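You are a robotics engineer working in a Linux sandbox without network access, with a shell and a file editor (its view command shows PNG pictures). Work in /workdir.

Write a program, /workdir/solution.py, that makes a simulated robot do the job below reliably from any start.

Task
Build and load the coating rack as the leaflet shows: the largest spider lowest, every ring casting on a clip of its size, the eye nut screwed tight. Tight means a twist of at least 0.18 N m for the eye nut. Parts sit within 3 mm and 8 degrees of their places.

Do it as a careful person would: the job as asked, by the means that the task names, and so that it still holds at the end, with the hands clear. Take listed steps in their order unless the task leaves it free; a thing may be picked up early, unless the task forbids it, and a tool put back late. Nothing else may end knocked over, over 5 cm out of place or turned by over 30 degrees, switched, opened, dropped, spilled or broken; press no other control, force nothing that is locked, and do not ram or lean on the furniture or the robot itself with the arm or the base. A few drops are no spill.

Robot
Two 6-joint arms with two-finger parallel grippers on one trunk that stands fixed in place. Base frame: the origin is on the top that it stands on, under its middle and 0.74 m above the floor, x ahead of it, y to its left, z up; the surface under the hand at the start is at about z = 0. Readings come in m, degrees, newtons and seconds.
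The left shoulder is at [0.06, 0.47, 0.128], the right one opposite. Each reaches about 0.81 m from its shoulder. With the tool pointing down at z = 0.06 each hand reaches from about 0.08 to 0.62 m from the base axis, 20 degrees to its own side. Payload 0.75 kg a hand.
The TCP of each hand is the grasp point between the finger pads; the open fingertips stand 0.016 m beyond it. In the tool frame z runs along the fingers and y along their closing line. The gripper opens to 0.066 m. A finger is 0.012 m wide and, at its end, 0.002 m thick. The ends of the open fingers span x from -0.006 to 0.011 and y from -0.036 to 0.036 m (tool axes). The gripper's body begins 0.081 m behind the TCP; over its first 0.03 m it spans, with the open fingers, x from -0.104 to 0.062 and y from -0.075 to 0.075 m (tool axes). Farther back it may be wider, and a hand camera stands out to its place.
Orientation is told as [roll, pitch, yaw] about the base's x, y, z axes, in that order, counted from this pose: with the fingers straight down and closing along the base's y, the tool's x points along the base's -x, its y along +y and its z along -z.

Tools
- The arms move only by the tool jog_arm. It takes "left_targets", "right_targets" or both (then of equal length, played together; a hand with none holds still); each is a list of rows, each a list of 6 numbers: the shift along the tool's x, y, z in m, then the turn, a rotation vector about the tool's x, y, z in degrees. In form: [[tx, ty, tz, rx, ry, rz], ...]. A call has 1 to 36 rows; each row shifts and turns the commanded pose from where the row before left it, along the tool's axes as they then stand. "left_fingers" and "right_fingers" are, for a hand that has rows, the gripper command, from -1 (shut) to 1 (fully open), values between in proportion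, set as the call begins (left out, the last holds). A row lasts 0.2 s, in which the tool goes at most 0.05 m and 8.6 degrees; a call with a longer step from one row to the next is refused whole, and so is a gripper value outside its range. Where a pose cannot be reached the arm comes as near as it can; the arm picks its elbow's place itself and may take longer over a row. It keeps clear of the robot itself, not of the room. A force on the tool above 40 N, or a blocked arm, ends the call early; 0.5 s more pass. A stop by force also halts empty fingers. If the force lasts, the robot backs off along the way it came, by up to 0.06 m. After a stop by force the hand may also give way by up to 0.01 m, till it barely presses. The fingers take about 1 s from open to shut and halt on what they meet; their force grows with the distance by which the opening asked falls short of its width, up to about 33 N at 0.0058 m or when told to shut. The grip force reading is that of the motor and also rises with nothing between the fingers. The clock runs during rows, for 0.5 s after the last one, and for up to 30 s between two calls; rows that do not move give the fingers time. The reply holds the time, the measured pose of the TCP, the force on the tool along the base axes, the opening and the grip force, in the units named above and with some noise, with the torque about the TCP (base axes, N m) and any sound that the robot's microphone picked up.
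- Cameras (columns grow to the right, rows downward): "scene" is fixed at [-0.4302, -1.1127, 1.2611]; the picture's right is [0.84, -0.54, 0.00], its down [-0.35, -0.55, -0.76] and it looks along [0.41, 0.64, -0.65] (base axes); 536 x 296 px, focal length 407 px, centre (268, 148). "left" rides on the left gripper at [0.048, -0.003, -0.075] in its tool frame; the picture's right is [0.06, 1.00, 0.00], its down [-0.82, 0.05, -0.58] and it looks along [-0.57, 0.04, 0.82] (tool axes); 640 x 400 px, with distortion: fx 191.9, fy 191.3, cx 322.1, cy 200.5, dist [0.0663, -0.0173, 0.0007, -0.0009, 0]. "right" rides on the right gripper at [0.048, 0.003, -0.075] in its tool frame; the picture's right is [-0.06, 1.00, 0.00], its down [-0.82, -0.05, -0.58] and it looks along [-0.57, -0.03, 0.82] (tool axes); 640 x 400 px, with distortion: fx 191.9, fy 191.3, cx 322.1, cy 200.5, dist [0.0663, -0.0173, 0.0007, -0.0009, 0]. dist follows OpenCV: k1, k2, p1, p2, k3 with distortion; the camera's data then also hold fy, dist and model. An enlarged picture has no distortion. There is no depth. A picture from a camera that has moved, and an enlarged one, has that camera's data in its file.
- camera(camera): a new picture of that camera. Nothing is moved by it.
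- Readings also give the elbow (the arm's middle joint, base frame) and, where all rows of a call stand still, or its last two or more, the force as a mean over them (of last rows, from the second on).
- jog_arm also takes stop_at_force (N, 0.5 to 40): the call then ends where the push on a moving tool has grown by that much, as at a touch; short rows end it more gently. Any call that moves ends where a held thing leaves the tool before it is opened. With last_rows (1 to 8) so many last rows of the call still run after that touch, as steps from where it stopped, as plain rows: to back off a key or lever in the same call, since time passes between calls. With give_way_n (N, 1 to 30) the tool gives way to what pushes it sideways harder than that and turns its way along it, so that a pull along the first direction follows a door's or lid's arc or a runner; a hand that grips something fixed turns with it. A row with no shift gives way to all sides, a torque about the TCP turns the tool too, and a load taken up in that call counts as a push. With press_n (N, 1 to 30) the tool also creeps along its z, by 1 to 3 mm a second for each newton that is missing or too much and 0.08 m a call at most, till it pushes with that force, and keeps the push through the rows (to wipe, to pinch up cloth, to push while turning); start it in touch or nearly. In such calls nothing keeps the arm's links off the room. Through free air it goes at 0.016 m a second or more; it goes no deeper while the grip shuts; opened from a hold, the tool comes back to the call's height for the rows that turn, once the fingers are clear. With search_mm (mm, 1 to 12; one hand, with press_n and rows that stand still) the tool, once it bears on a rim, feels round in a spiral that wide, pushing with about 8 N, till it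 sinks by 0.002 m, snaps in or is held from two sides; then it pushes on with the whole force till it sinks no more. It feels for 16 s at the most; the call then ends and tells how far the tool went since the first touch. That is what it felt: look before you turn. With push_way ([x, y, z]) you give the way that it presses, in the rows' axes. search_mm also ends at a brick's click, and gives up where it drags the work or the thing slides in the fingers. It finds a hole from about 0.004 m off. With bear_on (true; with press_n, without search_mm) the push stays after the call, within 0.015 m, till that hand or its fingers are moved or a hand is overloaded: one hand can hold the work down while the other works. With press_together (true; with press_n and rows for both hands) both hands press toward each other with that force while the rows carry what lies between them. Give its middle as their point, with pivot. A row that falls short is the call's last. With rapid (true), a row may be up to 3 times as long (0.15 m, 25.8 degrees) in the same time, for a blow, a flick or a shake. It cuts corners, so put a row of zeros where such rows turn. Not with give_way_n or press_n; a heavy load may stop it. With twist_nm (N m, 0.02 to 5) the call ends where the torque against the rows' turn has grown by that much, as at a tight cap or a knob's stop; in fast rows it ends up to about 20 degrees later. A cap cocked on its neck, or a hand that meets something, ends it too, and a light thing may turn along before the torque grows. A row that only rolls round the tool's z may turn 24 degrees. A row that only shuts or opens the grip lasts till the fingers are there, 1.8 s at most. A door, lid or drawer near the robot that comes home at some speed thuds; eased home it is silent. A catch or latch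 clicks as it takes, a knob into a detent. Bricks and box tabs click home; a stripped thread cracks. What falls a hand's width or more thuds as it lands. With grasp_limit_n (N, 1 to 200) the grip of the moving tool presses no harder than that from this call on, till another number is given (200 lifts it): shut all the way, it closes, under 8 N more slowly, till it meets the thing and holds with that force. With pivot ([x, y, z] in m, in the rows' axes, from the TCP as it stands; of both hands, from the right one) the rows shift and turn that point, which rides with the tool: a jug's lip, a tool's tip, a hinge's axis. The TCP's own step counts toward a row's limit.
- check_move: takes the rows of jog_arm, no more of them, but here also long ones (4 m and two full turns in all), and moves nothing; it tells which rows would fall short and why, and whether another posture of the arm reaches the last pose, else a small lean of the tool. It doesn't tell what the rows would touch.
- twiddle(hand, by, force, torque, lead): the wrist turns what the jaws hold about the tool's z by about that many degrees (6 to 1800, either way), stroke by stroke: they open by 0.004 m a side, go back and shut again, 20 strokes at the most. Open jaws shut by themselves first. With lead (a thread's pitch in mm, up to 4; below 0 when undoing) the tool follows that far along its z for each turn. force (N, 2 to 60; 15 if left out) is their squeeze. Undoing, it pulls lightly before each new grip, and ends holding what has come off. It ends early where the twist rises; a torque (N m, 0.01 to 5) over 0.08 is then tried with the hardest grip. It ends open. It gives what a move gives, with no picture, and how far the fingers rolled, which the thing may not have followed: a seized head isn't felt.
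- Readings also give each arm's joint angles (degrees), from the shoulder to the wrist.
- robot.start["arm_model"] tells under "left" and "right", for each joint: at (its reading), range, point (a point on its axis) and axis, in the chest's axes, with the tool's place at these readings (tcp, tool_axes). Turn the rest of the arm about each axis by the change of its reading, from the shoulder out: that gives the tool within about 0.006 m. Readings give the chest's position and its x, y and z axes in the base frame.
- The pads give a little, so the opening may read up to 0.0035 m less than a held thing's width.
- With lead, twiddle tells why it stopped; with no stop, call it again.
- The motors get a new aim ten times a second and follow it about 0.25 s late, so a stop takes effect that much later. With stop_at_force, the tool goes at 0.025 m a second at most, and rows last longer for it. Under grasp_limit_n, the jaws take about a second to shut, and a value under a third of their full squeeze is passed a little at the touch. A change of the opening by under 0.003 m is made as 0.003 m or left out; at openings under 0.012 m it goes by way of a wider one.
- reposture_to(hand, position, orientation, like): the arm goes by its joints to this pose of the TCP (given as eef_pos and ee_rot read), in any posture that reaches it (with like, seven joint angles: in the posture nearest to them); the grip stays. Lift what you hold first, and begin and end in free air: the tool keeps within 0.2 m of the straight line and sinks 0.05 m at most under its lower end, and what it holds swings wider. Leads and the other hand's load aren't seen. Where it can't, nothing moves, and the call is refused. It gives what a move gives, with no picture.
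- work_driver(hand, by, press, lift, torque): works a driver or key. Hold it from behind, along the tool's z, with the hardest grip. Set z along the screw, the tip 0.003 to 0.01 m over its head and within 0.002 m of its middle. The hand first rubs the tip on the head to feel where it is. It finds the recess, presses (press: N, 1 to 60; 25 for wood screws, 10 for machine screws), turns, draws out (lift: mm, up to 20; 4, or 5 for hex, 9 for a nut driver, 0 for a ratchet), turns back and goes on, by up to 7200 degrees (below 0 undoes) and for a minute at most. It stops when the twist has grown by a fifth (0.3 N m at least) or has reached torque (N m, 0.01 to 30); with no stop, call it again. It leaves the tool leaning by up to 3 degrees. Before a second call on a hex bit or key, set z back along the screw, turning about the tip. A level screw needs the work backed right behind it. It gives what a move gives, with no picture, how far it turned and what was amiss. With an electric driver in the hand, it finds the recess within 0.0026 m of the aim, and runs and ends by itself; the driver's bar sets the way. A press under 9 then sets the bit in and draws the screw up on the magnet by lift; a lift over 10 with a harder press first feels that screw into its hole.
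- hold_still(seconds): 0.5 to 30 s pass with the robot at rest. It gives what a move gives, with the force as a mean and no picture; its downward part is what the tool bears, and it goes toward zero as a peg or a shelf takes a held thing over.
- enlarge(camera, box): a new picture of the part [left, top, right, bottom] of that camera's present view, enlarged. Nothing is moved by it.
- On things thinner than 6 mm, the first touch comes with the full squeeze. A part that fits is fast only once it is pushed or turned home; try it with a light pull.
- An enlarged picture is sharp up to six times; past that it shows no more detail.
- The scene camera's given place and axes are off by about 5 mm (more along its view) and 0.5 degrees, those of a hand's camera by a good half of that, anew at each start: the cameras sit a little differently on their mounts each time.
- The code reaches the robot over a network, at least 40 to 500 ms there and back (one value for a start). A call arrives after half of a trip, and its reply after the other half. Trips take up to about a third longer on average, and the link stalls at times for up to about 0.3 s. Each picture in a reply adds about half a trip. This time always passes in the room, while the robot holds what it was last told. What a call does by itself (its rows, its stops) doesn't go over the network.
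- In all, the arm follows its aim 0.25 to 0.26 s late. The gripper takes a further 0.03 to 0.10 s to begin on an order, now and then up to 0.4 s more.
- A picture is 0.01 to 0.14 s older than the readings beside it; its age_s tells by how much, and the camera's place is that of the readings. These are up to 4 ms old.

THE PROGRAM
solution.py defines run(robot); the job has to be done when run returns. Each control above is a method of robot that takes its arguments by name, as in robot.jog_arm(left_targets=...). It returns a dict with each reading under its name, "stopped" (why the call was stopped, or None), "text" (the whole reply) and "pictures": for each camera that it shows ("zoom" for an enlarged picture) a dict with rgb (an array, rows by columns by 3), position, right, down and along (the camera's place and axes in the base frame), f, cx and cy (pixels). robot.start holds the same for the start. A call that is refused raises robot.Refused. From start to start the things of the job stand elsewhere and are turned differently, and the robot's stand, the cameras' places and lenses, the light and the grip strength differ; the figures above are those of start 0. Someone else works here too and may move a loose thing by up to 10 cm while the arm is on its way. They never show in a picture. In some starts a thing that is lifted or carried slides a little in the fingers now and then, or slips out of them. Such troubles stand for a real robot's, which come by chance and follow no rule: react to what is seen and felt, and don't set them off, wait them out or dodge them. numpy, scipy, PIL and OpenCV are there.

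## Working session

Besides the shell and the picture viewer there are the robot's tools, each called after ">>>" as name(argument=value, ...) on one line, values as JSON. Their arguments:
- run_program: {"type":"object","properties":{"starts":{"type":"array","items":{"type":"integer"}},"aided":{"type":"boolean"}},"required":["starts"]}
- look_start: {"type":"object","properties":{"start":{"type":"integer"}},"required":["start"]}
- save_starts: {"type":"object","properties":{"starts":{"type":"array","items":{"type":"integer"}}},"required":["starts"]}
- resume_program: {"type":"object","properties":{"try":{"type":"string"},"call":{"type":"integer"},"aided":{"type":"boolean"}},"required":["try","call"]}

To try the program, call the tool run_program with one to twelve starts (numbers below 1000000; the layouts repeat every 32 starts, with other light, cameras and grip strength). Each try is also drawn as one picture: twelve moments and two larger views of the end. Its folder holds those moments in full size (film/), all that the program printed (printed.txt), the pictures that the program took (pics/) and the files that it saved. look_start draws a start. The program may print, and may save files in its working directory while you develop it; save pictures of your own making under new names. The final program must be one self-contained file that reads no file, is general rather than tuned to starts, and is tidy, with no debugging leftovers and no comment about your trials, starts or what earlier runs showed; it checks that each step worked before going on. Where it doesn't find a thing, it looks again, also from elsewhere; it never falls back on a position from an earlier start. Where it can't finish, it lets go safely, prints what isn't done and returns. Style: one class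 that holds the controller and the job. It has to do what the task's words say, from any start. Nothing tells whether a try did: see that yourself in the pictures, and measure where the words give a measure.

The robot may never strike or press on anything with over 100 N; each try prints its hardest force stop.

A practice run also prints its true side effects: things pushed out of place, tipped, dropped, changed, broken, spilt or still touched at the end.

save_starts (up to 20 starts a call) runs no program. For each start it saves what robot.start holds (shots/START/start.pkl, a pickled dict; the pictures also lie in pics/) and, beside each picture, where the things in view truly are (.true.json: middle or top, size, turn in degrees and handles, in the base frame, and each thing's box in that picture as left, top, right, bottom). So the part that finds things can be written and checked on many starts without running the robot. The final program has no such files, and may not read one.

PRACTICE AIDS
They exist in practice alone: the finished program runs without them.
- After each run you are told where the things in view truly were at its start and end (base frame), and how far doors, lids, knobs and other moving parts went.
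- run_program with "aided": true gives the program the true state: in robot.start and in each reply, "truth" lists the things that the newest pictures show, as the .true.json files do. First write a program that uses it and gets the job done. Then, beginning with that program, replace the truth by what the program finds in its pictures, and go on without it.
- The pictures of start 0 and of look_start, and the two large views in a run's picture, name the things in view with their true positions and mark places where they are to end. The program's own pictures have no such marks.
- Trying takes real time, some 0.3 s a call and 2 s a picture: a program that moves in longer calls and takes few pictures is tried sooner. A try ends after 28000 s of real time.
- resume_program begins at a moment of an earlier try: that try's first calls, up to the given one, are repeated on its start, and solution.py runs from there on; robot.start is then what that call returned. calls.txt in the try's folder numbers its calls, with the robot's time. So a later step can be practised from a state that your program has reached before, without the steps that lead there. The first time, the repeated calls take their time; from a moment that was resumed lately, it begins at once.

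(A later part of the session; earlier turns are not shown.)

```bash
cd /workdir; ls; ls dev src; cat dev/build.sh; wc -l src/*.py
```

```text
dev
pics
runs
shots
solution.py
src
start0
view
dev:
a1.py
a2.py
a3.py
a4.py
a5.py
a6.py
a7.py
b1.py
b2.py
base.py
build.sh
bundle.py
c.py
cal11r.pkl
cam.py
core.py
drop1.py
drop2.py
drop3.py
e1.py
e2.py
e3.py
e4.py
ed.py
fing.py
firm.py
fit.py
full.py
g1.py
g2.py
g3.py
geo1.py
geo2.py
geo3.py
jl.py
jl2.py
jl3.py
jq.py
kin.py
lastpics.py
leaf.py
look.py
m1.py
mont.py
mp.py
mv.py
n1.py
n2.py
n3.py
n4.py
nut1.py
nutput.py
nutstage.py
off.py
p1.py
peck.py
peck2.py
q1.py
q2.py
rackyaw.py
rect.py
rest.py
rest38.py
rest8.py
sheet.py
src_ctx10
src_ctx5
src_ctx6
src_ctx7
src_ctx8
src_ctx9
src_final1
st.py
t1.py
t2.py
t3.py
tags.py
tr.py
truth.py
undo.py
v.py
w1.py
w10.py
w11.py
w12.py
w2.py
w3.py
w4.py
w5.py
w6.py
w7.py
w8.py
w9.py
wrap.py
x1.py
x10.py
x11.py
x12.py
x2.py
x3.py
x4.py
x5.py
x6.py
x7.py
x8.py
x9.py
zero.py

src:
a_geom.py
b_shapes.py
c_vision.py
d_motion.py
e_seeing.py
f_plan.py
g_hands.py
h_nut.py
i_job.py
z_end.py
#!/bin/bash
# build.sh [experiment file [run dir, snapshot name]]
cd /workdir
cat src/[a-z]_*.py > dev/core.py
if [ -z "$1" ]; then cp dev/core.py solution.py; else
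cat dev/core.py dev/wrap.py $1 > solution.py
if [ -n "$2" ]; then python3 - "$2" "$3" <<'P'
import pickle,sys,base64
e=[e for e in pickle.load(open(sys.argv[1]+'/log.pkl','rb')) if e['kind']=='snap' and e['name']==sys.argv[2].rstrip('+')][-sys.argv[2].endswith('+')]
open('solution.py','a').write('\nSTATE=%r\nSTATE_N=%d\n'%(base64.b64encode(e['data']),e['n'])); print('resume at call',e['n'])
P
fi; fi
python3 -c "import ast;ast.parse(open('/workdir/solution.py').read())"
  185 src/a_geom.py
  241 src/b_shapes.py
  153 src/c_vision.py
  237 src/d_motion.py
  377 src/e_seeing.py
  160 src/f_plan.py
  274 src/g_hands.py
   78 src/h_nut.py
   82 src/i_job.py
    4 src/z_end.py
 1791 total
```

```bash
cd /workdir; dev/build.sh; cp -r src dev/src_final2; sed -n 1,600p solution.py
```

```text
"""Builds and loads the coating rack with two arms and their hand cameras.

Every thing is found by fitting its known outline to edges in the pictures. The joint and
camera errors are calibrated on the stand and the tray first. Each part is then measured
before the grip, in the fingers, and again where it ends.
"""
import itertools
from types import SimpleNamespace

import cv2
import numpy as np
from numpy.linalg import inv, norm
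from scipy.ndimage import gaussian_filter1d, grey_closing, maximum_filter
from scipy.spatial.distance import cdist
from scipy.spatial.transform import Rotation

MM = 1e-3
DEG = np.pi / 180
X, Y, Z = np.eye(3)


# ---------------------------------------------------------------- poses (4 x 4 matrices)

def shift(x=0.0, y=0.0, z=0.0):
    pose = np.eye(4)
    pose[:3, 3] = x, y, z
    return pose


def turn(axis, angle):
    pose = np.eye(4)
    pose[:3, :3] = cv2.Rodrigues(np.asarray(axis, float) * angle)[0]
    return pose


def from_twist(twist):
    return shift(*twist[:3]) @ turn(twist[3:], 1.0)


def to_twist(pose):
    return np.r_[pose[:3, 3], Rotation.from_matrix(pose[:3, :3]).as_rotvec()]


def from_axes(position, axes):
    pose = shift(*position)
    pose[:3, :3] = Rotation.from_matrix(np.transpose(axes)).as_matrix()
    return pose


def flat(x, y, yaw=0.0, z=0.0):
    return shift(x, y, z) @ turn(Z, yaw)


def yaw_of(pose):
    return np.arctan2(pose[1, 0], pose[0, 0])


def carried(pose, points):
    return points @ pose[:3, :3].T + pose[:3, 3]


def unit(vectors):
    return vectors / np.maximum(norm(vectors, axis=-1, keepdims=True), 1e-12)


def apart(a, b):
    """Distance between two poses, seen from above."""
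    return norm(a[:2, 3] - b[:2, 3])


# ---------------------------------------------------------------- the arms

HANDS = ('left', 'right')
OTHER = {'left': 'right', 'right': 'left'}
SENSE = {'left': -1, 'right': 1}
SHOULDER = {'left': np.array([0.06, 0.47, 0.128]), 'right': np.array([0.06, -0.47, 0.128])}
UPPER_ARM, FOREARM, HAND_LENGTH = np.array([0.0595, 0, 0.3]), 0.3, 0.1998
ELBOW_HEEL, LONGEST_REACH = np.array([-0.01, 0, 0.3]), 0.597
JOINT_LOW = np.array([-120, -95, 15, -150, 12, -168]) * DEG
JOINT_HIGH = np.array([120, 66, 168, 150, 121, 168]) * DEG
DOWN = turn(Y, np.pi)
FULL_OPENING = 0.066
FINGERTIP = 0.0165
FINGERTIP_CORNERS = np.array([(-0.0025, 0, FINGERTIP), (0.0085, 0, FINGERTIP)])
PAD = np.array([0.003, 0, 0.0115])
MOUNT = {hand: from_axes((0.0475, 0.0028 * s, -0.0753),
                         [(-0.0597 * s, 0.9982, 0), (-0.8168, -0.0489 * s, -0.5748),
                          (-0.5738, -0.0343 * s, 0.8183)]) for hand, s in SENSE.items()}
# Boxes round the gripper in mm (x, |y|, z from and to); the first four ride on a finger.
GRIPPER_BOXES = MM * np.array([
    (-3, 9, 0, 5, 9, 16.5), (-8, 12, 0, 10, -2, 9), (-18, 20, 0, 20, -24, -2),
    (-29, 33, 0, 27, -72, -24), (-25, 25, 0, 79, -102, -70), (20, 65, 0, 11, -94, -67),
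    (-120, -20, 0, 25, -140, -89), (-38, 38, 0, 38, -228, -100)])
GAP_WORTH = np.array([3, 2.5, 1.5, 1.2, 1, 1, 1, 1])


def chain(hand, q):
    """The tool's pose, and a point on each joint's axis with that axis' direction."""
    s = SENSE[hand]
    links = (SHOULDER[hand], 0 * Z, UPPER_ARM, FOREARM * Z, 0 * Z, 0 * Z)
    pose, points, axes = np.eye(4), [], []
    for link, axis, angle in zip(links, (s * Z, Y, Y, s * Z, Y, s * Z), q):
        pose = pose @ shift(*link) @ turn(axis, angle)
        points.append(pose[:3, 3])
        axes.append(pose[:3, :3] @ axis)
    return pose @ shift(z=HAND_LENGTH), np.array(points), np.array(axes)


def jacobian(hand, q, point=None):
    pose, points, axes = chain(hand, q)
    point = pose[:3, 3] if point is None else point
    return np.hstack([np.cross(axes, point - points), axes]).T


def gravity_levers(hand, q):
    return -jacobian(hand, q, carried(chain(hand, q)[0], -0.13 * Z))[2]


def wrist_of(hand, pose):
    return pose[:3, 3] - HAND_LENGTH * pose[:3, 2] - SHOULDER[hand]


def solve_joints(hand, pose):
    """Joint angles with the elbow up; a pose beyond reach gives the stretched arm."""
    wrist, upper = wrist_of(hand, pose), norm(UPPER_ARM)
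    out, length = norm(wrist[:2]), norm(wrist)
    bend = np.arccos(min(1.0, (upper ** 2 + length ** 2 - FOREARM ** 2) / (2 * upper * length)))
    first = np.arctan2(out, wrist[2]) - bend
    second = np.arctan2(out - upper * np.sin(first), wrist[2] - upper * np.cos(first))
    first -= np.arctan2(UPPER_ARM[0], UPPER_ARM[2])
    bearing = np.arctan2(wrist[1], wrist[0])
    rest = turn(Y, -second) @ turn(Z, -bearing) @ pose
    s = SENSE[hand]
    return np.array([s * bearing, first, second - first, s * np.arctan2(rest[1, 2], rest[0, 2]),
                     np.arccos(np.clip(rest[2, 2], -1, 1)), s * np.arctan2(rest[2, 1], -rest[2, 0])])


def reach_left(hand, pose):
    """How far (m, with 1 degree as 1 mm) a pose lies within the arm's limits."""
    spare = LONGEST_REACH - norm(wrist_of(hand, pose))
    if spare < 0:
        return spare
    q = solve_joints(hand, pose)
    return min(spare, np.min(np.minimum(q - JOINT_LOW, JOINT_HIGH - q)) / DEG * MM)


def leaned(hand, pose):
    """The pose, leaning toward the shoulder just as far as the arm needs to get there."""
    across = unit(np.cross(pose[:3, 3] - SHOULDER[hand], Z))
    place = shift(*pose[:3, 3])
    for _ in range(40):
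        if norm(wrist_of(hand, pose)) <= LONGEST_REACH:
            break
        pose = place @ turn(across, 2 * DEG) @ inv(place) @ pose
    return pose


def facing(eye, target, yaw):
    """The tool's pose that puts the camera at `eye` with `target` in the clear part of its view."""
    pose = turn(Z, yaw) @ DOWN
    have, want = pose[:3, :3] @ unit(np.array([-.14, 0, 1])), unit(np.subtract(target, eye))
    axis = np.cross(have, want)
    swing = turn(unit(axis), np.arctan2(norm(axis), have @ want))
    return shift(*eye) @ swing @ pose @ shift(-MOUNT['left'][0, 3], 0, -MOUNT['left'][2, 3])


def room_around(hand, pose, opening, balls):
    """The gap between the gripper and arm and these balls, and under the gripper's body."""
    boxes = GRIPPER_BOXES.copy()
    boxes[:4, 2:4] += opening / 2
    local = carried(inv(pose), balls[:, :3])
    local[:, 1] = np.abs(local[:, 1])
    near = norm(local, axis=1) < .28 + balls[:, 3]
    outside = np.maximum(boxes[:, 0::2] - local[near, None], local[near, None] - boxes[:, 1::2])
    gaps = (norm(np.maximum(outside, 0), axis=2) - balls[near, 3:]) * GAP_WORTH
    q = solve_joints(hand, pose)
    elbow, wrist = chain(hand, q)[1][2:4]
    heel = SHOULDER[hand] + carried(turn(Z, SENSE[hand] * q[0]) @ turn(Y, q[1]), ELBOW_HEEL)
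    arm = cdist(np.vstack([heel, np.linspace(elbow, wrist, 8)]), balls[:, :3]) - balls[:, 3] - .04
    body = boxes[3:].copy()
    body[:, 2] = -body[:, 3]
    floor = pose[2, 3] + np.minimum(body[:, 0::2] * pose[2, :3], body[:, 1::2] * pose[2, :3]).sum(1)
    return min(gaps.min(initial=1.0), arm.min(), floor.min())


# ---------------------------------------------------------------- shapes of the things (mm)
# An outline is a table of samples: place, direction along the edge, direction outward, the
# rounded box section there (half width, half height, radius) and the weights of red, green,
# blue and the blue-to-red ratio under which the thing is brighter than what lies around it.

GREEN, BRASS, WHITE, BLUE = (-.7, 1, -.3, 0), (.5, .5, -1, 0), (0, 0, 1, 0), (-.8, 0, .4, 0)
DARK, LIGHT, BRIGHT_STEEL = (-.33, -.33, -.34, 0), (.33, .33, .34, 0), (-.7, 0, 1.4, 0)
MIRROR = (0, 0, 0, 1)
SHARP = (0, 0, 0)
TO_METRES = np.repeat([MM, 1, 1, MM, 1], (3, 3, 3, 3, 4))
FLANGE_TOP, POST_TOP, STUD_TOP = 0.018, 0.126, 0.148
TRAY_FLOOR, RING_ON_TRAY, RING_ON_ARM = 0.008, 0.020, 0.002
TRAY_HALF = np.array([0.112, 0.135])
# size: reach of the spider's arms, place of its clips, turn of its hole; the half length and
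# half width of the ring's hole and the ring's wall
SIZES = {'large': (104.4, 75, 0, 19, 8.1, 8.1), 'medium': (87, 62, 45, 15.7, 7.1, 7),
         'small': (70, 50, 0, 12, 6.1, 5.9)}
# Half of a ring's outer edge: shares of the hole's half length and half width, plus walls.
RING_EDGE = np.array([(0, -1, 0, -.94), (1, -1, .3, -.89), (1, -1, .95, -.55), (1, -1, 1, 0),
                      (1, 1, .81, .2), (1, 1, .64, .75), (1, 1, .1, 1.2), (.55, 1, 0, 1.38),
                      (0, 1, 0, 1.43)])
NUT = SimpleNamespace(radius=11.4, barrel=14.3, eye=29.5, eye_radius=14.3, wire=3.9)


def samples(places, along, outward, section, colour):
    parts = (places, along, outward, section, colour)
    return np.hstack([np.broadcast_to(part, (len(places), np.shape(part)[-1])) for part in parts])


def line(start, end, outward, section, colour, count):
    start, way = np.array(start, float), np.subtract(end, start)
    along = unit(way)
    outward = unit(outward - along * (along @ outward))
    places = start + np.outer((np.arange(count) + .5) / count, way)
    return samples(places, along, outward, section, colour)


def bar(start, end, across, section, colour, count):
    return np.vstack([line(start, end, side * across, section, colour, count) for side in (1, -1)])


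def circle(radius, z, side, section, colour, count, first=0, last=360):
    angles = (first + (np.arange(count) + .5) / count * (last - first)) * DEG
    out = np.c_[np.cos(angles), np.sin(angles), 0 * angles]
    return samples(out * radius + z * Z, np.cross(Z, out), out * side, section, colour)


def cylinder(radius, height, colour, count, first=0, last=360):
    return circle(radius - 1, height / 2, 1, (1, height / 2, .4), colour, count, first, last)


def end_face(radius, z, outward, colour, count, first, last):
    """The upper rim at one end of a cylinder that lies on its side."""
    rim = circle(radius, z, 1, SHARP, colour, count, first, last)
    rim[:, 6:9] = outward
    return rim


def moved(edges, pose):
    rotation = pose[:3, :3].T
    return np.hstack([carried(pose, edges[:, :3]), edges[:, 3:6] @ rotation,
                      edges[:, 6:9] @ rotation, edges[:, 9:]])


def around(edges, count):
    return np.vstack([moved(edges, turn(Z, 2 * np.pi * k / count)) for k in range(count)])


def beads(start, end, radius):
    """Balls (x, y, z, radius) in a row: the body of a thing, for sight lines and clearance."""
    count = 1 + int(np.ceil(norm(np.subtract(end, start)) / radius))
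    return np.c_[np.linspace(start, end, count), np.full(count, radius)]


def hoop(radius, z, ball):
    out = circle(radius, z, 1, SHARP, WHITE, int(2 * np.pi * radius / ball) + 1)[:, :3]
    return np.c_[out, np.full(len(out), ball)]


def moved_balls(balls, pose):
    return np.c_[carried(pose, balls[:, :3]), balls[:, 3]]


def grasps(point, width, yaws, tilts=range(-45, 46, 9), cost=0.0, frame=np.eye(4), spare=14):
    """Poses of the tool with its pads at this point, turned and then tilted about their closing line."""
    return [SimpleNamespace(
        pose=shift(*np.multiply(point, MM)) @ frame @ turn(Z, yaw * DEG) @ turn(Y, tilt * DEG) @ DOWN @ shift(*-PAD),
        width=width * MM, opening=min((width + spare) * MM, FULL_OPENING), cost=cost + (tilt / 40) ** 2)
        for yaw in yaws for tilt in tilts]


def shape(edges, balls, colour, blob, symmetry, grasps=(), height=0, step=3, rest=np.eye(4)):
    """blob: radius and height of the patch by which the thing is first noticed; symmetry: the
    turns that leave it the same (0: any); step: the first search's grid; rest: how it lies."""
    edges = np.vstack(edges) * TO_METRES
    return SimpleNamespace(edges=edges, balls=np.vstack(balls) * MM, colour=np.array(colour),
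                           blob=np.array(blob) * MM, symmetry=symmetry, grasps=grasps,
                           height=height * MM, rest=rest, step=step * MM,
                           radius=norm(edges[:, :3] - height * MM / 2 * Z, axis=1).max())


def spider_shape(tip, clip, hole_turn, half_length, half_width, _):
    section, z = (.745 * half_width, .7, .4), 1.9
    long, wide = .9 * half_length - 4.25, half_width - 3.3
    hole = line((5.3, -4, 19.7), (5.3, 4, 19.7), -X, SHARP, LIGHT, 3)
    arm = np.vstack([
        bar((16, 0, z), (clip - long - 9, 0, z), Y, section, GREEN, 7),
        bar((tip - 5, 0, z), (tip - 1, 0, z), Y, section, GREEN, 2),
        line((tip - 1, -3, z), (tip - 1, 3, z), X, (1, .7, .4), GREEN, 3),
        bar((clip - long + 1, 0, 14.9), (clip + long - 1, 0, 14.9), Y, (wide, .2, 0), WHITE, 3),
        bar((clip, -2.5, 14.9), (clip, 2.5, 14.9), X, (long, .2, 0), WHITE, 2),
        cylinder(12.25, 20, GREEN, 4, 33, 57), moved(hole, turn(Z, hole_turn * DEG))])
    body = np.vstack([beads((16, 0, z), (tip - 4, 0, z), 4),
                      beads((clip - long, 0, 10), (clip + long, 0, 10), 4.5)])
    balls = [moved_balls(body, turn(Z, k * np.pi / 2)) for k in range(4)] + [(0, 0, 10, 12.3)]
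    return shape([around(arm, 4)], balls, GREEN, (13, 12), 4,
                 grasps((0, 0, 12.5), 24, range(0, 360, 15)), 20)


def ring_shape(half_length, half_width, wall):
    """Its origin lies under the middle of the hole; the bulged side is toward +y."""
    hole = np.array([half_length, half_width])
    outer = np.c_[RING_EDGE[:, :2] * hole + RING_EDGE[:, 2:] * wall, np.full(len(RING_EDGE), 2.5)]
    inner = np.c_[np.array([(0, 1), (1, 1), (1, -1), (0, -1)]) * hole, np.full(4, 3.2)]
    edges = []
    for points, half in ((outer, 2.5), (inner, .8)):
        for start, end in zip(points, points[1:]):
            out, count = unit(np.cross(end - start, Z)), int(norm(end - start) / 3.5) + 1
            for mirror in ((1, 1, 1), (-1, 1, 1)):
                edges.append(line((start - half * out) * mirror, (end - half * out) * mirror,
                                  out * mirror, (half,) * 3, WHITE, count))
    a, b = hole + wall / 2
    corners = [(a, -b, 2.5), (a, b + 1, 2.5), (-a, b + 1, 2.5), (-a, -b, 2.5), (a, -b, 2.5)]
    balls = [beads(p, q, wall / 2) for p, q in zip(corners, corners[1:])]
    by_sides = grasps((0, .245 * wall, 2.7), np.ptp(outer[:, 1]), (0, 180), range(-50, 51, 5))
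    by_ends = grasps((0, 0, 2.7), 2 * (half_length + wall), (90, 270), range(-40, 41, 10), 3)
    by_wall = [grasp for side, thick in ((-1, .94 * wall), (1, 1.43 * wall)) for grasp in grasps(
        (0, side * (half_width + thick / 2), 2.7), thick, (0, 180), range(-30, 31, 15), 4, spare=8)]
    return shape(edges, balls, WHITE, (.8 * a, 3), 1, by_sides + by_ends + by_wall, 5, step=2)


def nut_shape(lying):
    """Its eye stands in the plane of x and z. Only the faces that mirror the ceiling show."""
    upright = shift(z=NUT.eye) @ turn(X, np.pi / 2)
    band, up, arc = (3.4, shift(y=.6), (20, -25, 205)) if lying else (3, shift(z=2), (12, 48, 132))
    edges = [moved(circle(NUT.eye_radius, 0, side, (band,) * 3, MIRROR, *arc), up @ upright)
             for side in (1, -1)]
    balls = [moved_balls(hoop(NUT.eye_radius, 0, NUT.wire), upright), hoop(5.5, 5.5, 6), hoop(4.5, 12, 6)]
    if not lying:
        edges.append(circle(NUT.radius - .2, NUT.barrel, 1, SHARP, MIRROR, 28))
< truncated 50 characters >), 2, grasps((0, 0, 8), 22, (0, 180)), 48, 1.5)
    edges += [end_face(NUT.radius, .4, -Z, MIRROR, 8, 35, 145),
              bar(1.5 * Z + Y, (NUT.barrel - 1) * Z + Y, X, (NUT.radius - 1,) * 3, MIRROR, 4)]
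    across = grasps((0, 1.2, NUT.eye), 2 * (NUT.eye_radius + NUT.wire), (0, 180), range(-44, 45, 4),
                    frame=turn(X, -102.5 * DEG) @ turn(Z, np.pi / 2))
    for roll, tilt in itertools.product(range(-30, 31, 15), range(-140, -85, 13)):
        across += grasps((0, 0, 6), 22, (0, 180), (0,), 2 + (roll / 40) ** 2 + ((tilt + 102) / 40) ** 2,
                         turn(Z, roll * DEG) @ turn(X, tilt * DEG) @ turn(Z, np.pi / 2))
    return shape(edges, balls, MIRROR, (17, 12), 1, across, 48, 1.6,
                 shift(0, 24 * MM, 13.6 * MM) @ turn(X, 102.5 * DEG))


def on_its_side(upright, radius, colour):
    """The shape of a sleeve (a spacer or the collar) that has fallen on its side."""
    height = upright.height / MM
    edges = [bar(2 * Z, (height - 2) * Z, X, (radius,) * 3, colour, int(height / 2) - 1),
             end_face(radius - .2, .3, -Z, colour, 12, 20, 160),
             end_face(radius - .2, height - .3, Z, colour, 12, 20, 160)]
    above = turn(X, -np.pi / 2) @ turn(Z, np.pi / 2)
    across = grasps((0, 0, height / 2), 2 * radius - 1, (0, 180), range(-48, 49, 4), frame=above)
    by_ends = grasps((0, radius - 4, height / 2), height, (90, 270), range(-45, 46, 15), 2, above, 10)
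    return shape(edges, [upright.balls / MM], upright.colour, (radius, radius + 2), 2, across + by_ends, height,
                 1.5, shift(0, height / 2 * MM, radius * MM) @ turn(X, np.pi / 2))


def leaflet_shape():
    lean = np.array([148, 0, 257])
    edges = [line((0, -205, 0), (0, 205, 0), -X, SHARP, WHITE, 24)]
    edges += [line(210 * side, 210 * side + .4 * lean, side, SHARP, WHITE, 8) for side in (Y, -Y)]
    rows = [share * lean + 12 * unit(np.cross(Y, lean)) for share in np.linspace(.03, .97, 15)]
    rows += [(185 - 37 * share, 0, 257 * share) for share in np.linspace(.04, .9, 10)]
    balls = [beads(row - 200 * Y, row + 200 * Y, 14) for row in np.array(rows)]
    return shape(edges, balls, WHITE, (0, 0), 1, step=10)


def tray_shape():
    section = (1, 3, .5)
    sides = np.vstack([line((110.9, -125, 3), (110.9, 125, 3), X, section, BLUE, 16),
                       line((-102, 133.9, 3), (102, 133.9, 3), Y, section, BLUE, 16)])
    floor = [beads((x, -127, -8), (x, 127, -8), 12) for x in np.linspace(-104, 104, 11)]
    ribs = [beads((-95, y, 14.5), (95, y, 14.5), 6.5) for y in (-99, -33, 33, 99)]
    return shape([around(sides, 2)], floor + ribs, BLUE, (120, 6), 2, step=10)


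def finger_edges(opening):
    corners = np.array([(-2.5, 0, 16.5), (8.3, 0, 16.5), (7.45, 2.1, 16.1), (-17.9, 4.1, -24.8),
                        (12.63, 14.66, -11.8)]) + opening / MM / 2 * Y
    edges = []
    for side in (1, -1):
        back, front, outer, up_back, up_outer = corners * (1, side, 1)
        edges += [line(back + X, front - X, np.array([0, -side, .3]), SHARP, DARK, 6),
                  line(back - Z, up_back, np.array([-.3, -side, 0]), SHARP, DARK, 12),
                  line(outer - Z, up_outer, np.array([1, 0, .5]), SHARP, DARK, 12)]
    return np.vstack(edges) * TO_METRES


POST_BALLS = [beads((0, 0, 22), (0, 0, 122), 7), beads((0, 0, 130), (0, 0, 144), 4)]
SHAPES = {
    'stand': shape([circle(64, 5.2, 1, (2, 5.2, 1), DARK, 56), circle(13.9, 16.5, 1, SHARP, LIGHT, 16),
                    bar((0, 0, 135), (0, 0, 144), X, (3.9, 3.9, 3.9), BRIGHT_STEEL, 5)],
                   POST_BALLS + [hoop(58, 3, 8), hoop(42, 1, 9)], DARK, (66, 10), 0, step=6),
    'post': shape([around(line((5, -4, 16.3), (5, 4, 16.3), X, SHARP, DARK, 8), 4),
                   bar((0, 0, 17), (0, 0, 26), X, (5, 5, 0), DARK, 8),
                   circle(13.9, 16, 1, SHARP, LIGHT, 24)],
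                  [beads((0, 0, 22), (0, 0, 122), 5.5)], DARK, (0, 0), 4, step=.6),
    'spacer': shape([circle(11.9, 15.8, 1, SHARP, WHITE, 28), circle(7.5, 15.3, -1, SHARP, WHITE, 20)],
                    [hoop(7, 5, 5), hoop(7.5, 11.5, 4.5)], BRIGHT_STEEL, (12, 14), 0,
                    grasps((0, 0, 9.5), 23, range(0, 360, 30)), 16, 1.5),
    'collar': shape([cylinder(13.9, 9.8, BRASS, 32), circle(6.5, 9, -1, SHARP, BRASS, 16)],
                    [hoop(9.3, 5, 4.8)], BRASS, (14, 7), 0, grasps((0, 0, 6.5), 27, range(0, 360, 30)), 10, step=2),
    'nut': nut_shape(False), 'lying nut': nut_shape(True), 'leaflet': leaflet_shape(), 'tray': tray_shape(),
    **{size + ' spider': spider_shape(*sizes) for size, sizes in SIZES.items()},
    **{size + ' ring': ring_shape(*sizes[3:]) for size, sizes in SIZES.items()}}
SHAPES['lying spacer'] = on_its_side(SHAPES['spacer'], 11.9, WHITE)
SHAPES['lying collar'] = on_its_side(SHAPES['collar'], 13.9, BRASS)
SPIDERS = tuple(size + ' spider' for size in SIZES)
RINGS = tuple(size + ' ring' for size in SIZES)
NUTS, SPACERS, COLLARS = ('nut', 'lying nut'), ('spacer', 'lying spacer'), ('collar', 'lying collar')
PARTS = SPIDERS + RINGS + NUTS + SPACERS + COLLARS
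STOOD_UP = {lying: upright for upright, lying in (NUTS, SPACERS, COLLARS)}
# The nut's edges are soft, and show best in pixels of this size.
NUT_PIXEL = .6 * MM
# A nut or sleeve that is let go with this much lean falls onto its base.
NEARLY_UPRIGHT = shift(z=3 * MM) @ turn(X, 15 * DEG)
# The room that the loaded rack will take.
RACK_ROOM = MM * np.vstack([hoop(SIZES[size][0] - 14, 42 + 36 * tier, 14) for tier, size in enumerate(SIZES)])
MAST = np.vstack([beads((0, 0, 0), (0, 0, .06), .055), beads((0, 0, .06), (-.02, 0, .4), .035)])
# The room's walls, just beyond the table's far and left edges, as huge balls placed from the stand.
WALLS = np.array([(100.43, 0, 0, 100), (0, 100.72, 0, 100)])


# ---------------------------------------------------------------- fitting outlines to pictures

def project(picture, points):
    """Pixels of points that are given in the camera's frame."""
    depth = np.maximum(points[..., 2], 1e-3)
    x, y = points[..., 0] / depth, points[..., 1] / depth
    k1, k2, p1, p2 = picture.get('dist', np.zeros(4))[:4]
    r2 = np.minimum(x * x + y * y, 4.5)
    gain = 1 + k1 * r2 + k2 * r2 * r2
    u = x * gain + 2 * p1 * x * y + p2 * (r2 + 2 * x * x)
    v = y * gain + 2 * p2 * x * y + p1 * (r2 + 2 * y * y)
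    return np.stack([u * picture['f'] + picture['cx'] - .5,
                     v * picture.get('fy', picture['f']) + picture['cy'] - .5], -1)


def channels(rgb):
    """Red, green, blue, and the ratio of blue to red, which shadows leave alone."""
    rgb = rgb.astype(np.float32)
    return np.dstack([rgb, 150 * np.log((rgb[..., 2] + 10) / (rgb[..., 0] + 10))])


def shrunk(picture, scale):
    rgb = cv2.resize(picture['rgb'], None, fx=scale, fy=scale, interpolation=cv2.INTER_AREA)
    lens = {key: picture[key] * scale for key in ('f', 'fy', 'cx', 'cy') if key in picture}
    return dict(picture, rgb=rgb, image=channels(rgb), **lens)


def paled(picture):
    """The picture with paleness in place of blue: it shows grey things well even in deep shade."""
    image = picture['image'].copy()
    image[..., 2] = 75 * np.log(image[..., 2] + 10) - 1.5 * np.abs(image[..., 3])
    return dict(picture, image=image)


def pixels_at(image, uv):
    return cv2.remap(image, uv.astype(np.float32), None, cv2.INTER_LINEAR,
                     borderMode=cv2.BORDER_REPLICATE)


def in_frame(picture, uv, border=4):
    rows, columns = picture['rgb'].shape[:2]
    return np.all((uv > border) & (uv < (columns - 1 - border, rows - 1 - border)), axis=-1)


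def silhouette(edges, eye):
    """The point of each section that a sight line grazes, and the outward normal there."""
    centre, along, out = edges[:, :3], edges[:, 3:6], edges[:, 6:9]
    wide, high, radius = edges[:, 9:10], edges[:, 10:11], edges[:, 11:12]
    up = np.cross(along, out)
    points = centre
    for _ in range(2):
        normal = unit(np.cross(along, points - eye))
        normal *= np.where(np.sum(normal * out, 1, keepdims=True) < 0, -1, 1)
        corner = np.sign(np.sum(normal * up, 1, keepdims=True))
        points = centre + out * (wide - radius) + up * (high - radius) * corner + normal * radius
    return points, normal


def edge_pixels(picture, seen, edges):
    """For a thing at `seen` in the camera's frame: its outline in space and in the picture."""
    points, normal = silhouette(edges, inv(seen)[:3, 3])
    uv = project(picture, carried(seen, points))
    along = unit(project(picture, carried(seen, points + 1e-5 * edges[:, 3:6])) - uv)
    outward = (project(picture, carried(seen, points + 1e-5 * normal)) - uv) / 1e-5
    across = along[:, ::-1] * (-1, 1)
    scale = np.sum(across * outward, 1)
    return SimpleNamespace(points=points, normal=normal, uv=uv, along=along,
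                           across=across * np.sign(scale)[:, None], scale=np.abs(scale) + 1e-6)


def behind_balls(points, eye, balls):
    sight = points - eye
    length = norm(sight, axis=1, keepdims=True)
    centres = balls[:, :3] - eye
    depth = sight / length @ centres.T
    miss = np.sum(centres ** 2, 1) - depth ** 2
    return np.any((miss < balls[:, 3] ** 2) & (depth < length - balls[:, 3]) & (depth > 0), axis=1)


def behind_fingers(points, eye, opening):
    """Points and eye in the tool's frame; the sight lines are judged where they pass the tips."""
    rise = points[..., 2:] - eye[2]
    tips = eye + (points - eye) * (FINGERTIP - eye[2]) / np.maximum(rise, 1e-3)
    x, beyond = tips[..., 0], np.abs(tips[..., 1]) - opening / 2
    inner = beyond > -1.5 * MM + np.maximum(0, -2.5 * MM - x) * (4.5 * opening + .05)
    outer = x < np.maximum(-1 * MM, 10 * MM - beyond * .25)
    between = (np.abs(points[..., 1]) < opening / 2 - MM) & (points[..., 2] < FINGERTIP)
    return inner & outer & ~between | (rise[..., 0] < 5 * MM)


def nearest_edges(picture, outline, colours, reach):
    """How far outward (m) the picture's edge lies from each sample, and whether there is one."""
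    span = np.maximum(reach * outline.scale, 1.5)[:, None]
    half = min(np.ceil(np.median(span) * 1.5), 90) + 3
    steps = np.arange(-half, half + .1, .5)
    grid = outline.uv[:, None] + outline.across[:, None] * steps[:, None]
    rgb = sum(pixels_at(picture['image'], grid + side * outline.along[:, None]) for side in (-1, 0, 1))
    change = gaussian_filter1d(rgb, 1.8, axis=1, order=1) / -1.5
    slope = np.einsum('nmc,nc->nm', change, colours)
    peak = (slope[:, 1:-1] >= slope[:, :-2]) & (slope[:, 1:-1] > slope[:, 2:])
    weight = peak * np.minimum(slope[:, 1:-1], 20 + .2 * slope[:, 1:-1])
    best = np.argmax(weight * np.exp(-(steps[1:-1] / span) ** 2), axis=1) + 1
    before, at, after = (slope[np.arange(len(best)), best + k] for k in (-1, 0, 1))
    offset = steps[best] + .25 * (before - after) / np.minimum(before - 2 * at + after, -1e-6)
    return offset / outline.scale, (at > 2.5) & (np.abs(offset) < 1.3 * span[:, 0])


def fit_outline(picture, seen, edges, prior, reach, tolerance=.6 * MM):
    """Refines `seen`. prior: the information matrix of a twist from it, in the thing's axes."""
    start = seen
    for width in np.geomspace(reach, tolerance, 5):
        outline = edge_pixels(picture, seen, edges)
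        offset, found = nearest_edges(picture, outline, edges[:, 12:], width)
        rows = np.hstack([outline.normal, np.cross(outline.points, outline.normal)])
        noise = np.hypot(.3 / outline.scale, .12 * MM)
        gone, step = to_twist(inv(start) @ seen), np.zeros(6)
        for spread in (1, .5, .3, .3):
            scale = np.maximum(spread * width, noise)
            weight = found / noise ** 2 / (1 + ((offset - rows @ step) / scale) ** 2) ** 2 / 3
            information = rows.T * weight @ rows
            pull = rows.T @ (weight * offset)
            step = np.linalg.solve(information + prior, pull - prior @ gone)
        seen = seen @ from_twist(step)
    good = found & (np.abs(offset - rows @ step) < np.maximum(tolerance, .8 / outline.scale))
    return SimpleNamespace(seen=seen, information=information, pull=pull - information @ step,
                           count=int(good.sum()), share=good.mean(), good=good, outline=outline)


def best_on_grid(picture, camera, edges, pose, centre, radius, yaws, step):
    """The pose, slid over the table and turned about `centre`, whose outline best meets edges."""
    blur = max(.7, .55 * step * picture['f'] / norm(camera[:3, 3] - pose[:3, 3]))
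    shrink = min(1.0, 1.5 / blur)
    image = cv2.resize(picture['image'], None, fx=shrink, fy=shrink, interpolation=cv2.INTER_AREA)
    image = cv2.GaussianBlur(image, (0, 0), blur * shrink)
    dv, du = (slope * 2.5 * blur * shrink for slope in np.gradient(image, axis=(0, 1)))
    ticks = np.arange(-round(radius / step), round(radius / step) + 1) * step
    slides = np.array([(x, y, 0) for x in ticks for y in ticks if np.hypot(x, y) < radius + step])
    best = (-np.inf, pose)
    for yaw in yaws:
        turned = shift(*centre) @ turn(Z, yaw) @ shift(*-centre) @ pose
        seen = inv(camera) @ turned
        outline = edge_pixels(picture, seen, edges)
        uv = project(picture, carried(seen, outline.points)[:, None] + slides @ camera[:3, :3])
        small = (uv + .5) * shrink - .5
        across = outline.across[:, None]
        slope = pixels_at(du, small) * across[..., :1] + pixels_at(dv, small) * across[..., 1:]
        contrast = -np.einsum('nmc,nc->nm', slope, edges[:, 12:])
        score = np.sum((np.tanh(contrast / 18) + contrast / 250) * in_frame(picture, uv), axis=0)
        if score.max() > best[0]:
            best = (score.max(), shift(*slides[score.argmax()]) @ turned)
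    return best[1]


# ---------------------------------------------------------------- the controller and the job

# Spread of the joints' offsets, of their sag and of the camera's seat, and of one look's noise.
ERROR_SPREAD = np.r_[np.array([1, 1.5, 1.5, 3, 3, 3]) * DEG, .001, .02, .03, .15, .15, .001,
                     .003, .003, .004, .01, .01, .01]
LOOK_NOISE = np.repeat([.25 * MM, .08 * DEG], 3)
FINGER_NOISE = np.repeat([.15 * MM, .4 * DEG], 3)
# How far a thing may be from where it is expected: shifts and turns about the room's axes.
ROUGHLY = np.array([.02, .02, .015, .07, .07, .3])
LOOSELY = np.array([.03, .03, .0007, .01, .01, .5])
RESTING = np.array([.01, .01, .0015, .006, .006, .3])
LEANING = np.array([.01, .01, .002, .25, .25, .3])
PROPPED = np.array([.01, .01, .006, .1, .1, .3])
ON_TABLE = np.array([.01, .01, .0001, .002, .002, .3])
ON_POST = np.array([.002, .002, .0015, .02, .02, .2])
IN_FINGERS = np.array([.003, .003, .002, .05, .05, .05])
HOVER, OVER_CLIP, ENTRY = 0.035, 0.03, STUD_TOP + 0.012
# Farther from the camera than this, a thing's place is too unsure.
CLEAR_SIGHT = 0.62
# How a fallen ring may lie: the height of its middle above the floor there, and its lean.
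FALLEN = ([(height * MM, X, 0) for height in (2.5, 8.5, 14.5, 20)]
```

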